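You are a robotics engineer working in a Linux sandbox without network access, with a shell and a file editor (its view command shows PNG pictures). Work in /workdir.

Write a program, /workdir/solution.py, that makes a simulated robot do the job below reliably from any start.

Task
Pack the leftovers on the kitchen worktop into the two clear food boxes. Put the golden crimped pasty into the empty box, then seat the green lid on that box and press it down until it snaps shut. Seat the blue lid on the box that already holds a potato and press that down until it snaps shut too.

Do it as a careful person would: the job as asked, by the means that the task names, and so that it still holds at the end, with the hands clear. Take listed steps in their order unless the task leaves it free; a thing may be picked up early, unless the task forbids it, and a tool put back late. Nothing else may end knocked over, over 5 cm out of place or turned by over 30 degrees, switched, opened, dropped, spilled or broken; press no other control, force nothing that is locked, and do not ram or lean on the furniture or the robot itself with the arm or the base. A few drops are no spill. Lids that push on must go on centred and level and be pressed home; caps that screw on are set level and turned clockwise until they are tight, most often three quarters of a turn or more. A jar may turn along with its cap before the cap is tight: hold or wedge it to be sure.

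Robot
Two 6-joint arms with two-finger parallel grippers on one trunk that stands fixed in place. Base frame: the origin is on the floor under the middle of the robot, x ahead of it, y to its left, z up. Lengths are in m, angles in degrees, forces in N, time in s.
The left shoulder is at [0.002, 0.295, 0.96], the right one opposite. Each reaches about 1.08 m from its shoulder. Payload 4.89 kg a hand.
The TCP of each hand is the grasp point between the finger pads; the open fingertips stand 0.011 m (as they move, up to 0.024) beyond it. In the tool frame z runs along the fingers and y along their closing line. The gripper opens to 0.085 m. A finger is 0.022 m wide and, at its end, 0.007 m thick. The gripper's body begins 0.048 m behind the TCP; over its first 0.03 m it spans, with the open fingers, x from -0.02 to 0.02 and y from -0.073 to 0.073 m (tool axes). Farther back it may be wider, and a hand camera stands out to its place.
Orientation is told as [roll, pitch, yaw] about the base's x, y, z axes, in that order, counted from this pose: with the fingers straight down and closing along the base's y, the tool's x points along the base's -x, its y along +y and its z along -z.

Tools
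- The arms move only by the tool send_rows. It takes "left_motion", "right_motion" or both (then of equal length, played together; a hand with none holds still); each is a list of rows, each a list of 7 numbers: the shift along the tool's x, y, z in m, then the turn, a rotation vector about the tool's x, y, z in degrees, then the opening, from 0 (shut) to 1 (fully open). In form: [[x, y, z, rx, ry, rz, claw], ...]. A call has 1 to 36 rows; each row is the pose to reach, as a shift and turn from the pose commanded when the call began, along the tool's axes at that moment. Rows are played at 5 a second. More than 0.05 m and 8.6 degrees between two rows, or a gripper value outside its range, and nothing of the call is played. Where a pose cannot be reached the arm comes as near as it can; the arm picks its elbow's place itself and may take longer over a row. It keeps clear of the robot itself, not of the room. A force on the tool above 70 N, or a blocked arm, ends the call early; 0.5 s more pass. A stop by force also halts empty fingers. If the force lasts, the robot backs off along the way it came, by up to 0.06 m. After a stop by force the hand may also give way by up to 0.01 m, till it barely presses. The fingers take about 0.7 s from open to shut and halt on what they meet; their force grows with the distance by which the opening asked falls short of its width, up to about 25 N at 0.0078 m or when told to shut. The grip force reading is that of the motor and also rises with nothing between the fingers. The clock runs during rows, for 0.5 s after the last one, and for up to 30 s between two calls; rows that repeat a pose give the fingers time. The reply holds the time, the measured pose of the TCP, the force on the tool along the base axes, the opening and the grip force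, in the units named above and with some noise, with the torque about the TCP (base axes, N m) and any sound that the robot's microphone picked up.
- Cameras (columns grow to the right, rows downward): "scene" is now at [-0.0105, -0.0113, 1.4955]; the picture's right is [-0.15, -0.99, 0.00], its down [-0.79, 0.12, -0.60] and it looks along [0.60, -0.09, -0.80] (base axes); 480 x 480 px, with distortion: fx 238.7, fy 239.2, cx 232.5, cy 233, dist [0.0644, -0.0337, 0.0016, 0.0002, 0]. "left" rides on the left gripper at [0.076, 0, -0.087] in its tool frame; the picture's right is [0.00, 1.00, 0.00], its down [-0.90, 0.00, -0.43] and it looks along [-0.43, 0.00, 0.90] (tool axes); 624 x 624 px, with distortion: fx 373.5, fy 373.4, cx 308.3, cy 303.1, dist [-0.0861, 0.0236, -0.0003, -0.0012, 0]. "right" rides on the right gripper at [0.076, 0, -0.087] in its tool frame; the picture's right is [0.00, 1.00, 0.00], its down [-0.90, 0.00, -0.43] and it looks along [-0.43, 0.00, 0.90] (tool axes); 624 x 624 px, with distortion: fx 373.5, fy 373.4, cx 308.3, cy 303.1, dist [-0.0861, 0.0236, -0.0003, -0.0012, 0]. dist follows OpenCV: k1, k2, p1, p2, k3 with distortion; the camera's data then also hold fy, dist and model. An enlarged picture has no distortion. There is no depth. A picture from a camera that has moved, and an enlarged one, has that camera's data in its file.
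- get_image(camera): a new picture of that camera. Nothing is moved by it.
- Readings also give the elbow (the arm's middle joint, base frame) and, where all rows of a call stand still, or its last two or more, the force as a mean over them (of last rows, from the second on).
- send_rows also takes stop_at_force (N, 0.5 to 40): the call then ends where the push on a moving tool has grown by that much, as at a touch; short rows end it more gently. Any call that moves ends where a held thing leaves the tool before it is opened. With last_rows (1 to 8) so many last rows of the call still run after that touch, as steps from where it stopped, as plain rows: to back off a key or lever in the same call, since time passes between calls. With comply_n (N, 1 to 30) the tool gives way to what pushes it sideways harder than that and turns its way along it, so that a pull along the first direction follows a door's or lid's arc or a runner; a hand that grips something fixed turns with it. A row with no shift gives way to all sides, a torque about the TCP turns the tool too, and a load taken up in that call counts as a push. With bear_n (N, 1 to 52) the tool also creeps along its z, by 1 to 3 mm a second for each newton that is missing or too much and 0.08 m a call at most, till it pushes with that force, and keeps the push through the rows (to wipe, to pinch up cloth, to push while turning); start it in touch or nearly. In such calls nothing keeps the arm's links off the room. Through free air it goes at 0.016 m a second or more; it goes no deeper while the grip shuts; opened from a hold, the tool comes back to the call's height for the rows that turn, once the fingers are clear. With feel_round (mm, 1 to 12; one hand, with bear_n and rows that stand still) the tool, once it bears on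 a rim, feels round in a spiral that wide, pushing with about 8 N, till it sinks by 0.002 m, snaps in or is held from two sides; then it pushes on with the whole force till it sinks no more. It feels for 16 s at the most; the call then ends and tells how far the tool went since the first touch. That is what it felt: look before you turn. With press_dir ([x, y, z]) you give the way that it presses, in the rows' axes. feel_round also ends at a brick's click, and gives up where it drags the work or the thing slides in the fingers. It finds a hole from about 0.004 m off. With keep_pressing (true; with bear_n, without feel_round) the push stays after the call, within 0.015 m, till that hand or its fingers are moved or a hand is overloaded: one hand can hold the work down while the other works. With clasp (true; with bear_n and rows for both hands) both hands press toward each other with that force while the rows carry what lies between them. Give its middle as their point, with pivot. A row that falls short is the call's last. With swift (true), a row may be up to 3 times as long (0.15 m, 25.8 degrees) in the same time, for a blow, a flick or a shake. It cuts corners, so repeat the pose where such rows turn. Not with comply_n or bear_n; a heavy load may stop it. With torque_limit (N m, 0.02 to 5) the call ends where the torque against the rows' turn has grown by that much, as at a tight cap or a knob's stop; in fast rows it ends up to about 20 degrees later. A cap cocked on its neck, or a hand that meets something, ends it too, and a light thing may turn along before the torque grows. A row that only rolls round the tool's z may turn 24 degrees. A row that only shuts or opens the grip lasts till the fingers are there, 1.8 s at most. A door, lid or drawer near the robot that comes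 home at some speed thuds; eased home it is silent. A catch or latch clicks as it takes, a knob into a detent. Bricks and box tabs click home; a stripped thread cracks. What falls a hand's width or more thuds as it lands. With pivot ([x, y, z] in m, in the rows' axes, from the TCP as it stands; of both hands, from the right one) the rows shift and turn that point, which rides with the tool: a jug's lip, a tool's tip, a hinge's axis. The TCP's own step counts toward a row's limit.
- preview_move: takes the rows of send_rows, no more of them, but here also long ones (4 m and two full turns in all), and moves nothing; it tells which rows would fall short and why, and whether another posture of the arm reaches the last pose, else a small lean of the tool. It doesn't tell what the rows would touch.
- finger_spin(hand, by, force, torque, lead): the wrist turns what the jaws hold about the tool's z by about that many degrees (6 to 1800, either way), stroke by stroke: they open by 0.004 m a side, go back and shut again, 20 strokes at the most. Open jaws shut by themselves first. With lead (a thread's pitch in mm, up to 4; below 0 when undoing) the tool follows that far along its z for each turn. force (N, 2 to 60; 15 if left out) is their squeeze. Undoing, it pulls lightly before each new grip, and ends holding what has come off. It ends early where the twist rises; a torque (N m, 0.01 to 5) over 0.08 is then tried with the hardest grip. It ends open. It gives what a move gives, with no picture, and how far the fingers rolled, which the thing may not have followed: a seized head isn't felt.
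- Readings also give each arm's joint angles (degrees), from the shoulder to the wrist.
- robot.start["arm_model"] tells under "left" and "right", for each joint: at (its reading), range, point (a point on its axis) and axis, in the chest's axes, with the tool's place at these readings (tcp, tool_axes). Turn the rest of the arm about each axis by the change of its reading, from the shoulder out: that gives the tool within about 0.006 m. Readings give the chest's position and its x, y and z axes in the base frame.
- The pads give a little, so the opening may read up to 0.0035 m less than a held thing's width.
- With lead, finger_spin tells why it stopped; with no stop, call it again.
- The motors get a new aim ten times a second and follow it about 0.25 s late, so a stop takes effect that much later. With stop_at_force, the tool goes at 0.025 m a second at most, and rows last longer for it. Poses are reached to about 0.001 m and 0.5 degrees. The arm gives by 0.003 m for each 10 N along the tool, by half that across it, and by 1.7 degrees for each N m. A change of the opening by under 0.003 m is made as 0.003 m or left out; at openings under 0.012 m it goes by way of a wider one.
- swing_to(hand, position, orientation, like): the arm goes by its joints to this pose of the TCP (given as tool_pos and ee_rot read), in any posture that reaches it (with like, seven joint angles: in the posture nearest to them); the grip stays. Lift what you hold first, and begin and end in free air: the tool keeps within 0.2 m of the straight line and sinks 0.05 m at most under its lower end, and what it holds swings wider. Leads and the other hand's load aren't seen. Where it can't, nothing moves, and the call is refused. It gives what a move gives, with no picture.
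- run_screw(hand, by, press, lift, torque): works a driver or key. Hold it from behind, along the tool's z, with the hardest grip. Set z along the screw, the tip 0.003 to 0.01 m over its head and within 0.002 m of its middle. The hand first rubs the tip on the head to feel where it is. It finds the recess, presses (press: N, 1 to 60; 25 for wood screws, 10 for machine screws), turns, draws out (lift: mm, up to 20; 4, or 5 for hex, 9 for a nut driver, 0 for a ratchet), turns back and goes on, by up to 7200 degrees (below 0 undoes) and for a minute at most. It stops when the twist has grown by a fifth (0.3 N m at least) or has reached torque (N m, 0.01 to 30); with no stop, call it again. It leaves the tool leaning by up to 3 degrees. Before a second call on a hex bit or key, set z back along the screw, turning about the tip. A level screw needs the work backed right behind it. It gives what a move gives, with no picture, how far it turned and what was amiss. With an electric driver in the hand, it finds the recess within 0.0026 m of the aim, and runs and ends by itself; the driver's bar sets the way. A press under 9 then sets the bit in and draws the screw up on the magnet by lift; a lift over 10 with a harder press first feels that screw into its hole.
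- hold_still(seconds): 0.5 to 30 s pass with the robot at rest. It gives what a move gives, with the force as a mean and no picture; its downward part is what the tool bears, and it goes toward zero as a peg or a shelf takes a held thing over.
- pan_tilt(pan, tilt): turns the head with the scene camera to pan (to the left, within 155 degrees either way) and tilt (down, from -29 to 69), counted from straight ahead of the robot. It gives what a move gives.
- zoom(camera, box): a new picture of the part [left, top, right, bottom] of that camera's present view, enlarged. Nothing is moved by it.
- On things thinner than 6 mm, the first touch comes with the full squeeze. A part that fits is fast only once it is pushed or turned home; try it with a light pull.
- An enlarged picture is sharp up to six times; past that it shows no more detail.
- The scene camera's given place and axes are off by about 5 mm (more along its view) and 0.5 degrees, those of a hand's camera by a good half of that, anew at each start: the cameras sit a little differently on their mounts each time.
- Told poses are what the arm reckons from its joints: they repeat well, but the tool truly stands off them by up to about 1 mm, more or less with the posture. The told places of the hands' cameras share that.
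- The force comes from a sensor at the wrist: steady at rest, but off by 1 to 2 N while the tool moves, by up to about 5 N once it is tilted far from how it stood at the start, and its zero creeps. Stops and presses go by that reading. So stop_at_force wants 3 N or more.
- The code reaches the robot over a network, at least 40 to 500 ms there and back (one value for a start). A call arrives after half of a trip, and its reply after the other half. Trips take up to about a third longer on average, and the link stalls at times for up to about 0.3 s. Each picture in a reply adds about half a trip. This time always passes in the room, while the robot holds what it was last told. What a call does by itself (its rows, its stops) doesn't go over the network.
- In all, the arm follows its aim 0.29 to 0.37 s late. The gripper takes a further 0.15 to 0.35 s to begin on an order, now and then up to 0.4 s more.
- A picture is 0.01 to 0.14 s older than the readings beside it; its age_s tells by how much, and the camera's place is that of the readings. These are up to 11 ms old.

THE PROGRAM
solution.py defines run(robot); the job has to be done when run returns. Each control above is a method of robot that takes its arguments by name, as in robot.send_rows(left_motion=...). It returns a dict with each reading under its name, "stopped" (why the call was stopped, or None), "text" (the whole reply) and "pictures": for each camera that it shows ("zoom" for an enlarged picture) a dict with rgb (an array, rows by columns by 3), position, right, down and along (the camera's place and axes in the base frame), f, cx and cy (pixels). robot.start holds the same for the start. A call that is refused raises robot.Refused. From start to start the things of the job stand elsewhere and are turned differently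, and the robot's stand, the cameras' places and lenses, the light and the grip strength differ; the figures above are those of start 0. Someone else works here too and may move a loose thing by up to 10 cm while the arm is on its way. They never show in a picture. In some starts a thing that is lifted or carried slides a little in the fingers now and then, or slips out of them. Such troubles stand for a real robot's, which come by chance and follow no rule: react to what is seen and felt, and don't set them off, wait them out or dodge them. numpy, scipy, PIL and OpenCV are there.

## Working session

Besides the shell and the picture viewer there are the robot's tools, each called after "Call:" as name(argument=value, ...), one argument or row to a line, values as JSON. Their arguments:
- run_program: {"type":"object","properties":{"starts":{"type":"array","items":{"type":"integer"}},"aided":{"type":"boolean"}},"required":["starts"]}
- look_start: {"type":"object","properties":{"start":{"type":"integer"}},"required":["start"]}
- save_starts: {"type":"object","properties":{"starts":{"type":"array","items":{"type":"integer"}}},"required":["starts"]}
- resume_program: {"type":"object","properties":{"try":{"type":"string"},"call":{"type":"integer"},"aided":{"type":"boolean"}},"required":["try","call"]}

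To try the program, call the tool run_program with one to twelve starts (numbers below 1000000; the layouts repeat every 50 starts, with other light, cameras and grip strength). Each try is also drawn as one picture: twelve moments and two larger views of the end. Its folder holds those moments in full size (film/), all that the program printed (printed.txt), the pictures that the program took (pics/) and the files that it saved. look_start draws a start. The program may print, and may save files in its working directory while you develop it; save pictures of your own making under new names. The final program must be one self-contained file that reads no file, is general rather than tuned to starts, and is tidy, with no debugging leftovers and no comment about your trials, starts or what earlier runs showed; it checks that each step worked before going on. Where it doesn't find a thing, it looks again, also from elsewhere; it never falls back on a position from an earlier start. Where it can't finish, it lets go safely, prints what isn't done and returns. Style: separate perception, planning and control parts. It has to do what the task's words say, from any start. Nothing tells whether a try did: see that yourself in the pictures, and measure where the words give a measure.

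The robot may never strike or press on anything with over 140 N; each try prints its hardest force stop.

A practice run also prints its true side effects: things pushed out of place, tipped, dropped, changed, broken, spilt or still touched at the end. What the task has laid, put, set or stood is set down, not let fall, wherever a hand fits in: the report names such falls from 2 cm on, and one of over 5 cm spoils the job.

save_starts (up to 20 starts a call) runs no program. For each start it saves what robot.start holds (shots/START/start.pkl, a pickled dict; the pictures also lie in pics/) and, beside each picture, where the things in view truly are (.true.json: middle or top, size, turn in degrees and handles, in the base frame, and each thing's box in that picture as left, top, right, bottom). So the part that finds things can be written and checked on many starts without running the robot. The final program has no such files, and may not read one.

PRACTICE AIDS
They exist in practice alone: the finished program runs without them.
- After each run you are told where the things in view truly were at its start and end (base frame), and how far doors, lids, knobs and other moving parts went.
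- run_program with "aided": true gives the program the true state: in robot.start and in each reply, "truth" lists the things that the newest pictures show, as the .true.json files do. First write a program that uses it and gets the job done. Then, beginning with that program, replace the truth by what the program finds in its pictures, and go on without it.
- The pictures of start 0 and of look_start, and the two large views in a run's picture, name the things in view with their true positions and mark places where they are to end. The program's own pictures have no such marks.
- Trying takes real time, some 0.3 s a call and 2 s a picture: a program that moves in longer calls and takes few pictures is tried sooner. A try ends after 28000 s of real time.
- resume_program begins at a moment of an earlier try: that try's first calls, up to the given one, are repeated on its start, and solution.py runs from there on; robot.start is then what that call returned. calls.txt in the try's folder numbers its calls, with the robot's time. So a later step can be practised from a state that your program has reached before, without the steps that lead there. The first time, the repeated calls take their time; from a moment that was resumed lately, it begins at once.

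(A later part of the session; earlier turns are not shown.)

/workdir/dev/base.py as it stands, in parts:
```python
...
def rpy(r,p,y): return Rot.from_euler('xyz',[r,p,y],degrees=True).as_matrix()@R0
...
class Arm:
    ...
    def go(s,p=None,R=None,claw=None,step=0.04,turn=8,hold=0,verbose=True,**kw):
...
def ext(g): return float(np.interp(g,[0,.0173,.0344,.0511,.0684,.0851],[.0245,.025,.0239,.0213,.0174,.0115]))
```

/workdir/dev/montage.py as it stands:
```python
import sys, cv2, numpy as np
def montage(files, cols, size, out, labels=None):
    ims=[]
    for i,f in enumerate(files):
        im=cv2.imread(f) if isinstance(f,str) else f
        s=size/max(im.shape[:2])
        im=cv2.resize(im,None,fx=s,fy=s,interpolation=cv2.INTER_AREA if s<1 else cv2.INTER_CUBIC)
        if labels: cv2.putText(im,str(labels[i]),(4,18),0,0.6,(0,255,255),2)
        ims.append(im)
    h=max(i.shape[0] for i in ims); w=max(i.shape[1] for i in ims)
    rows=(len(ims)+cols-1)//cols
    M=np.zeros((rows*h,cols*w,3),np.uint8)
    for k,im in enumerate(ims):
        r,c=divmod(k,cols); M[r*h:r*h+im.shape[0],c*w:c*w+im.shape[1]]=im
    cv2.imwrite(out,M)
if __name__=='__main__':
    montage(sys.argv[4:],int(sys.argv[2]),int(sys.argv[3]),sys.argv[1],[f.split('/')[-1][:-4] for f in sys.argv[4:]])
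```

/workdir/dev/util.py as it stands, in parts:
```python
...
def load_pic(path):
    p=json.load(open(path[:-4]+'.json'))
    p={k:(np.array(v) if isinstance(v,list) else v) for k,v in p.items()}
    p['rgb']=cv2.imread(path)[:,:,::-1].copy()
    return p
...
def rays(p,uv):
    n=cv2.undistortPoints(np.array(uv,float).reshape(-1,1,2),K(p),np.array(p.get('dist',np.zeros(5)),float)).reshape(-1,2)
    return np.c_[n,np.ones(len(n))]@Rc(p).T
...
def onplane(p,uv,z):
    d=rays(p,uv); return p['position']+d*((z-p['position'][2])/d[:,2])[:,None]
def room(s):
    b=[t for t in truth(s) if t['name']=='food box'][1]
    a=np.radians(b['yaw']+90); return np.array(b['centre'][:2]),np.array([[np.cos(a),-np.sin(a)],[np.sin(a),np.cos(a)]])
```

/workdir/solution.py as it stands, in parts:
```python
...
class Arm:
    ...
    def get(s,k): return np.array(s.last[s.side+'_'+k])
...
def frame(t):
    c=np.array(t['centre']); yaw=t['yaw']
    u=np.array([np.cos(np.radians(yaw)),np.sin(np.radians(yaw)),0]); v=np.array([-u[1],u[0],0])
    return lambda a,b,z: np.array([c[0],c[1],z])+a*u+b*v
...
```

Call:
resume_program(
  try="012_start0",
  call=25,
  aided=true,
)

```text
start 0: the program ran to its end; ended at 115 s after 34 calls; force stops 0; side effects: none; picture: runs/014_start0/film.png
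truly, at the start (base frame, m): pasty middle [0.737, 0.054, 0.947], turned 20.0 degrees; food box middle [0.577, -0.132, 0.96], turned -94.0 degrees; food box middle [0.481, 0.052, 0.96], turned -94.0 degrees; baking potato middle [0.481, 0.052, 0.959], turned -94.0 degrees; lid middle [0.501, 0.221, 0.948], turned -94.0 degrees; lid middle [0.45, -0.287, 0.948], turned -94.0 degrees
truly, at the end (base frame, m): pasty middle [0.578, -0.131, 0.962], turned -92.0 degrees; food box middle [0.573, -0.13, 0.96], turned -97.0 degrees; food box middle [0.481, 0.052, 0.96], turned -94.0 degrees; lid middle [0.573, -0.13, 0.989], turned -97.0 degrees; baking potato middle [0.481, 0.052, 0.959], turned -94.0 degrees; top north units drawer middle [0.642, 0.038, 0.805], slid to 0.0 (shut 0.0, open 0.475); lid middle [0.501, 0.221, 0.948], turned -94.0 degrees; saucepan lid middle [0.634, -0.497, 1.045], turned -154.0 degrees; saucepan middle [0.56, -0.534, 0.979], turned -154.0 degrees; baking potato middle [0.684, 0.26, 0.954], turned -94.0 degrees; second north units drawer middle [0.642, 0.038, 0.655], slid to 0.0 (shut 0.0, open 0.475); dial middle [0.86, 0.199, 0.978], turned to 0.0 degrees (shut 0.0, open 355.0)
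truly, parts that move: top north units drawer slides from 0 (shut) to 475 (open) mm: 0 at the start, 0 to 0 on the way, 0 at the end; second north units drawer slides from 0 (shut) to 475 (open) mm: 0 at the start, 0 to 0 on the way, 0 at the end; dial turns from 0 (shut) to 355 (open) degrees: 0 at the start, 0 to 0 on the way, 0 at the end
-0.022 top 0.9803999999999999
-0.01 top 0.9857
0.005 top 0.9847000000000001
0.02 top 0.9778
   truth [('pasty', [0.578, -0.132, 0.962], -91.0, 24, [0.926, 0.998]), ('food box', [0.572, -0.13, 0.96], -97.0, 0, [0.93, 0.991])]
r t 84.8 pos [ 0.4063 -0.2841  0.978 ] rot [  0.4   0.1 -94.1] F [-0.3 -0.1  0.6] M [ 0.   -0.11  0.04] gap 0.0121 g 16.0 stop  {'the left forearm leant on something, up to 20 N': ''}
r t 91.1 pos [ 0.53   -0.1243  1.0477] rot [ -0.2   0.2 -97. ] F [-0.6 -0.5  0. ] M [ 0.06 -0.05  0.01] gap 0.0121 g 15.4 stop  {'the left forearm leant on something, up to 19 N': ''}
r t 97.2 pos [ 0.5305 -0.1246  1.0203] rot [ -0.2   0.1 -97. ] F [-1.5 -0.9  1.6] M [ 0.02 -0.02 -0.02] gap 0.0121 g 15.5 stop stopped in row 17 (right hand): TOUCH {'the left forearm leant on something, up to 19 N': ''}
   truth [('pasty', [0.578, -0.131, 0.962], -91.0, 24, [0.926, 0.998]), ('food box', [0.572, -0.13, 0.96], -97.0, 0, [0.93, 0.991]), ('lid', [0.573, -0.13, 0.991], -97.0, 0, [0.982, 0.999])]
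r t 107.1 pos [ 0.5717 -0.1303  1.0202] rot [ -0.3   0.2 -97. ] F [-1.2 -0.7  1.7] M [ 0.07 -0.02  0.01] gap 0.0 g 14.8 stop stopped in row 18 (right hand): TOUCH {'the left forearm leant on something, up to 19 N': ''}
r t 112.5 pos [ 0.5721 -0.1298  1.0188] rot [  0.3   0.3 -97.1] F [-1.4 -1.1  2.5] M [ 0.   -0.04 -0.01] gap 0.0 g 14.9 stop stopped in row 22 (right hand): TOUCH {'the left forearm leant on something, up to 23 N': '', 'heard': 'snap'}
   truth [('pasty', [0.578, -0.131, 0.962], -92.0, 24, [0.926, 0.998]), ('food box', [0.573, -0.13, 0.96], -97.0, 0, [0.93, 0.991]), ('lid', [0.573, -0.13, 0.989], -97.0, 0, [0.981, 0.998])]
```

View /workdir/view/m1.png

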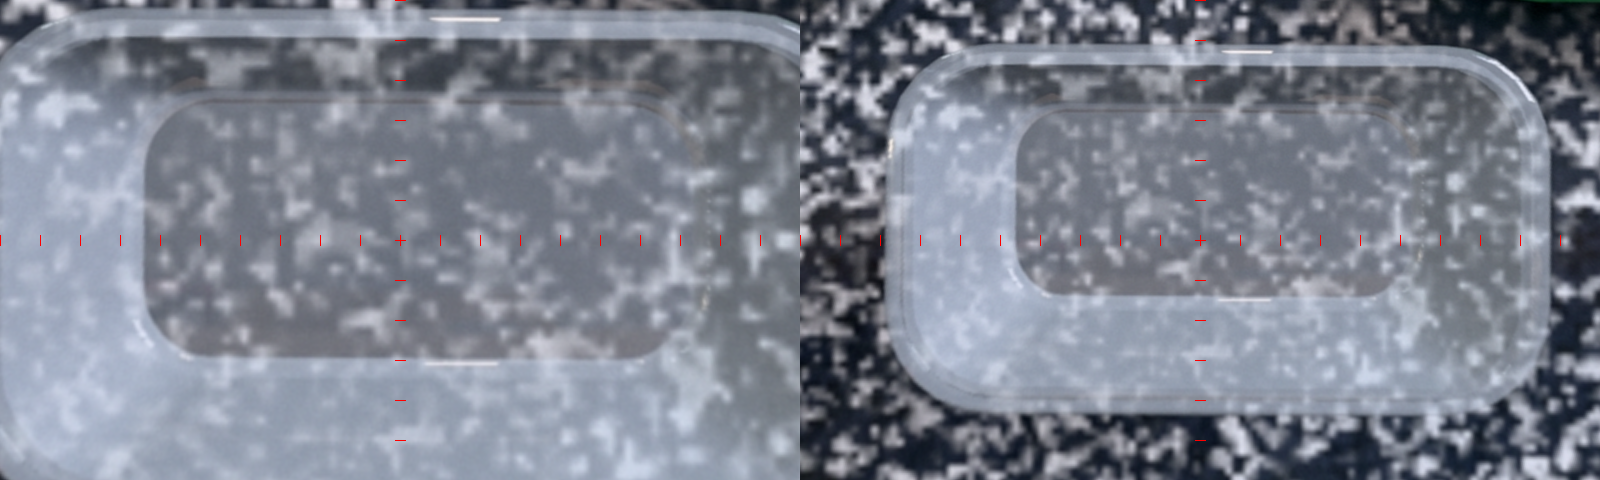

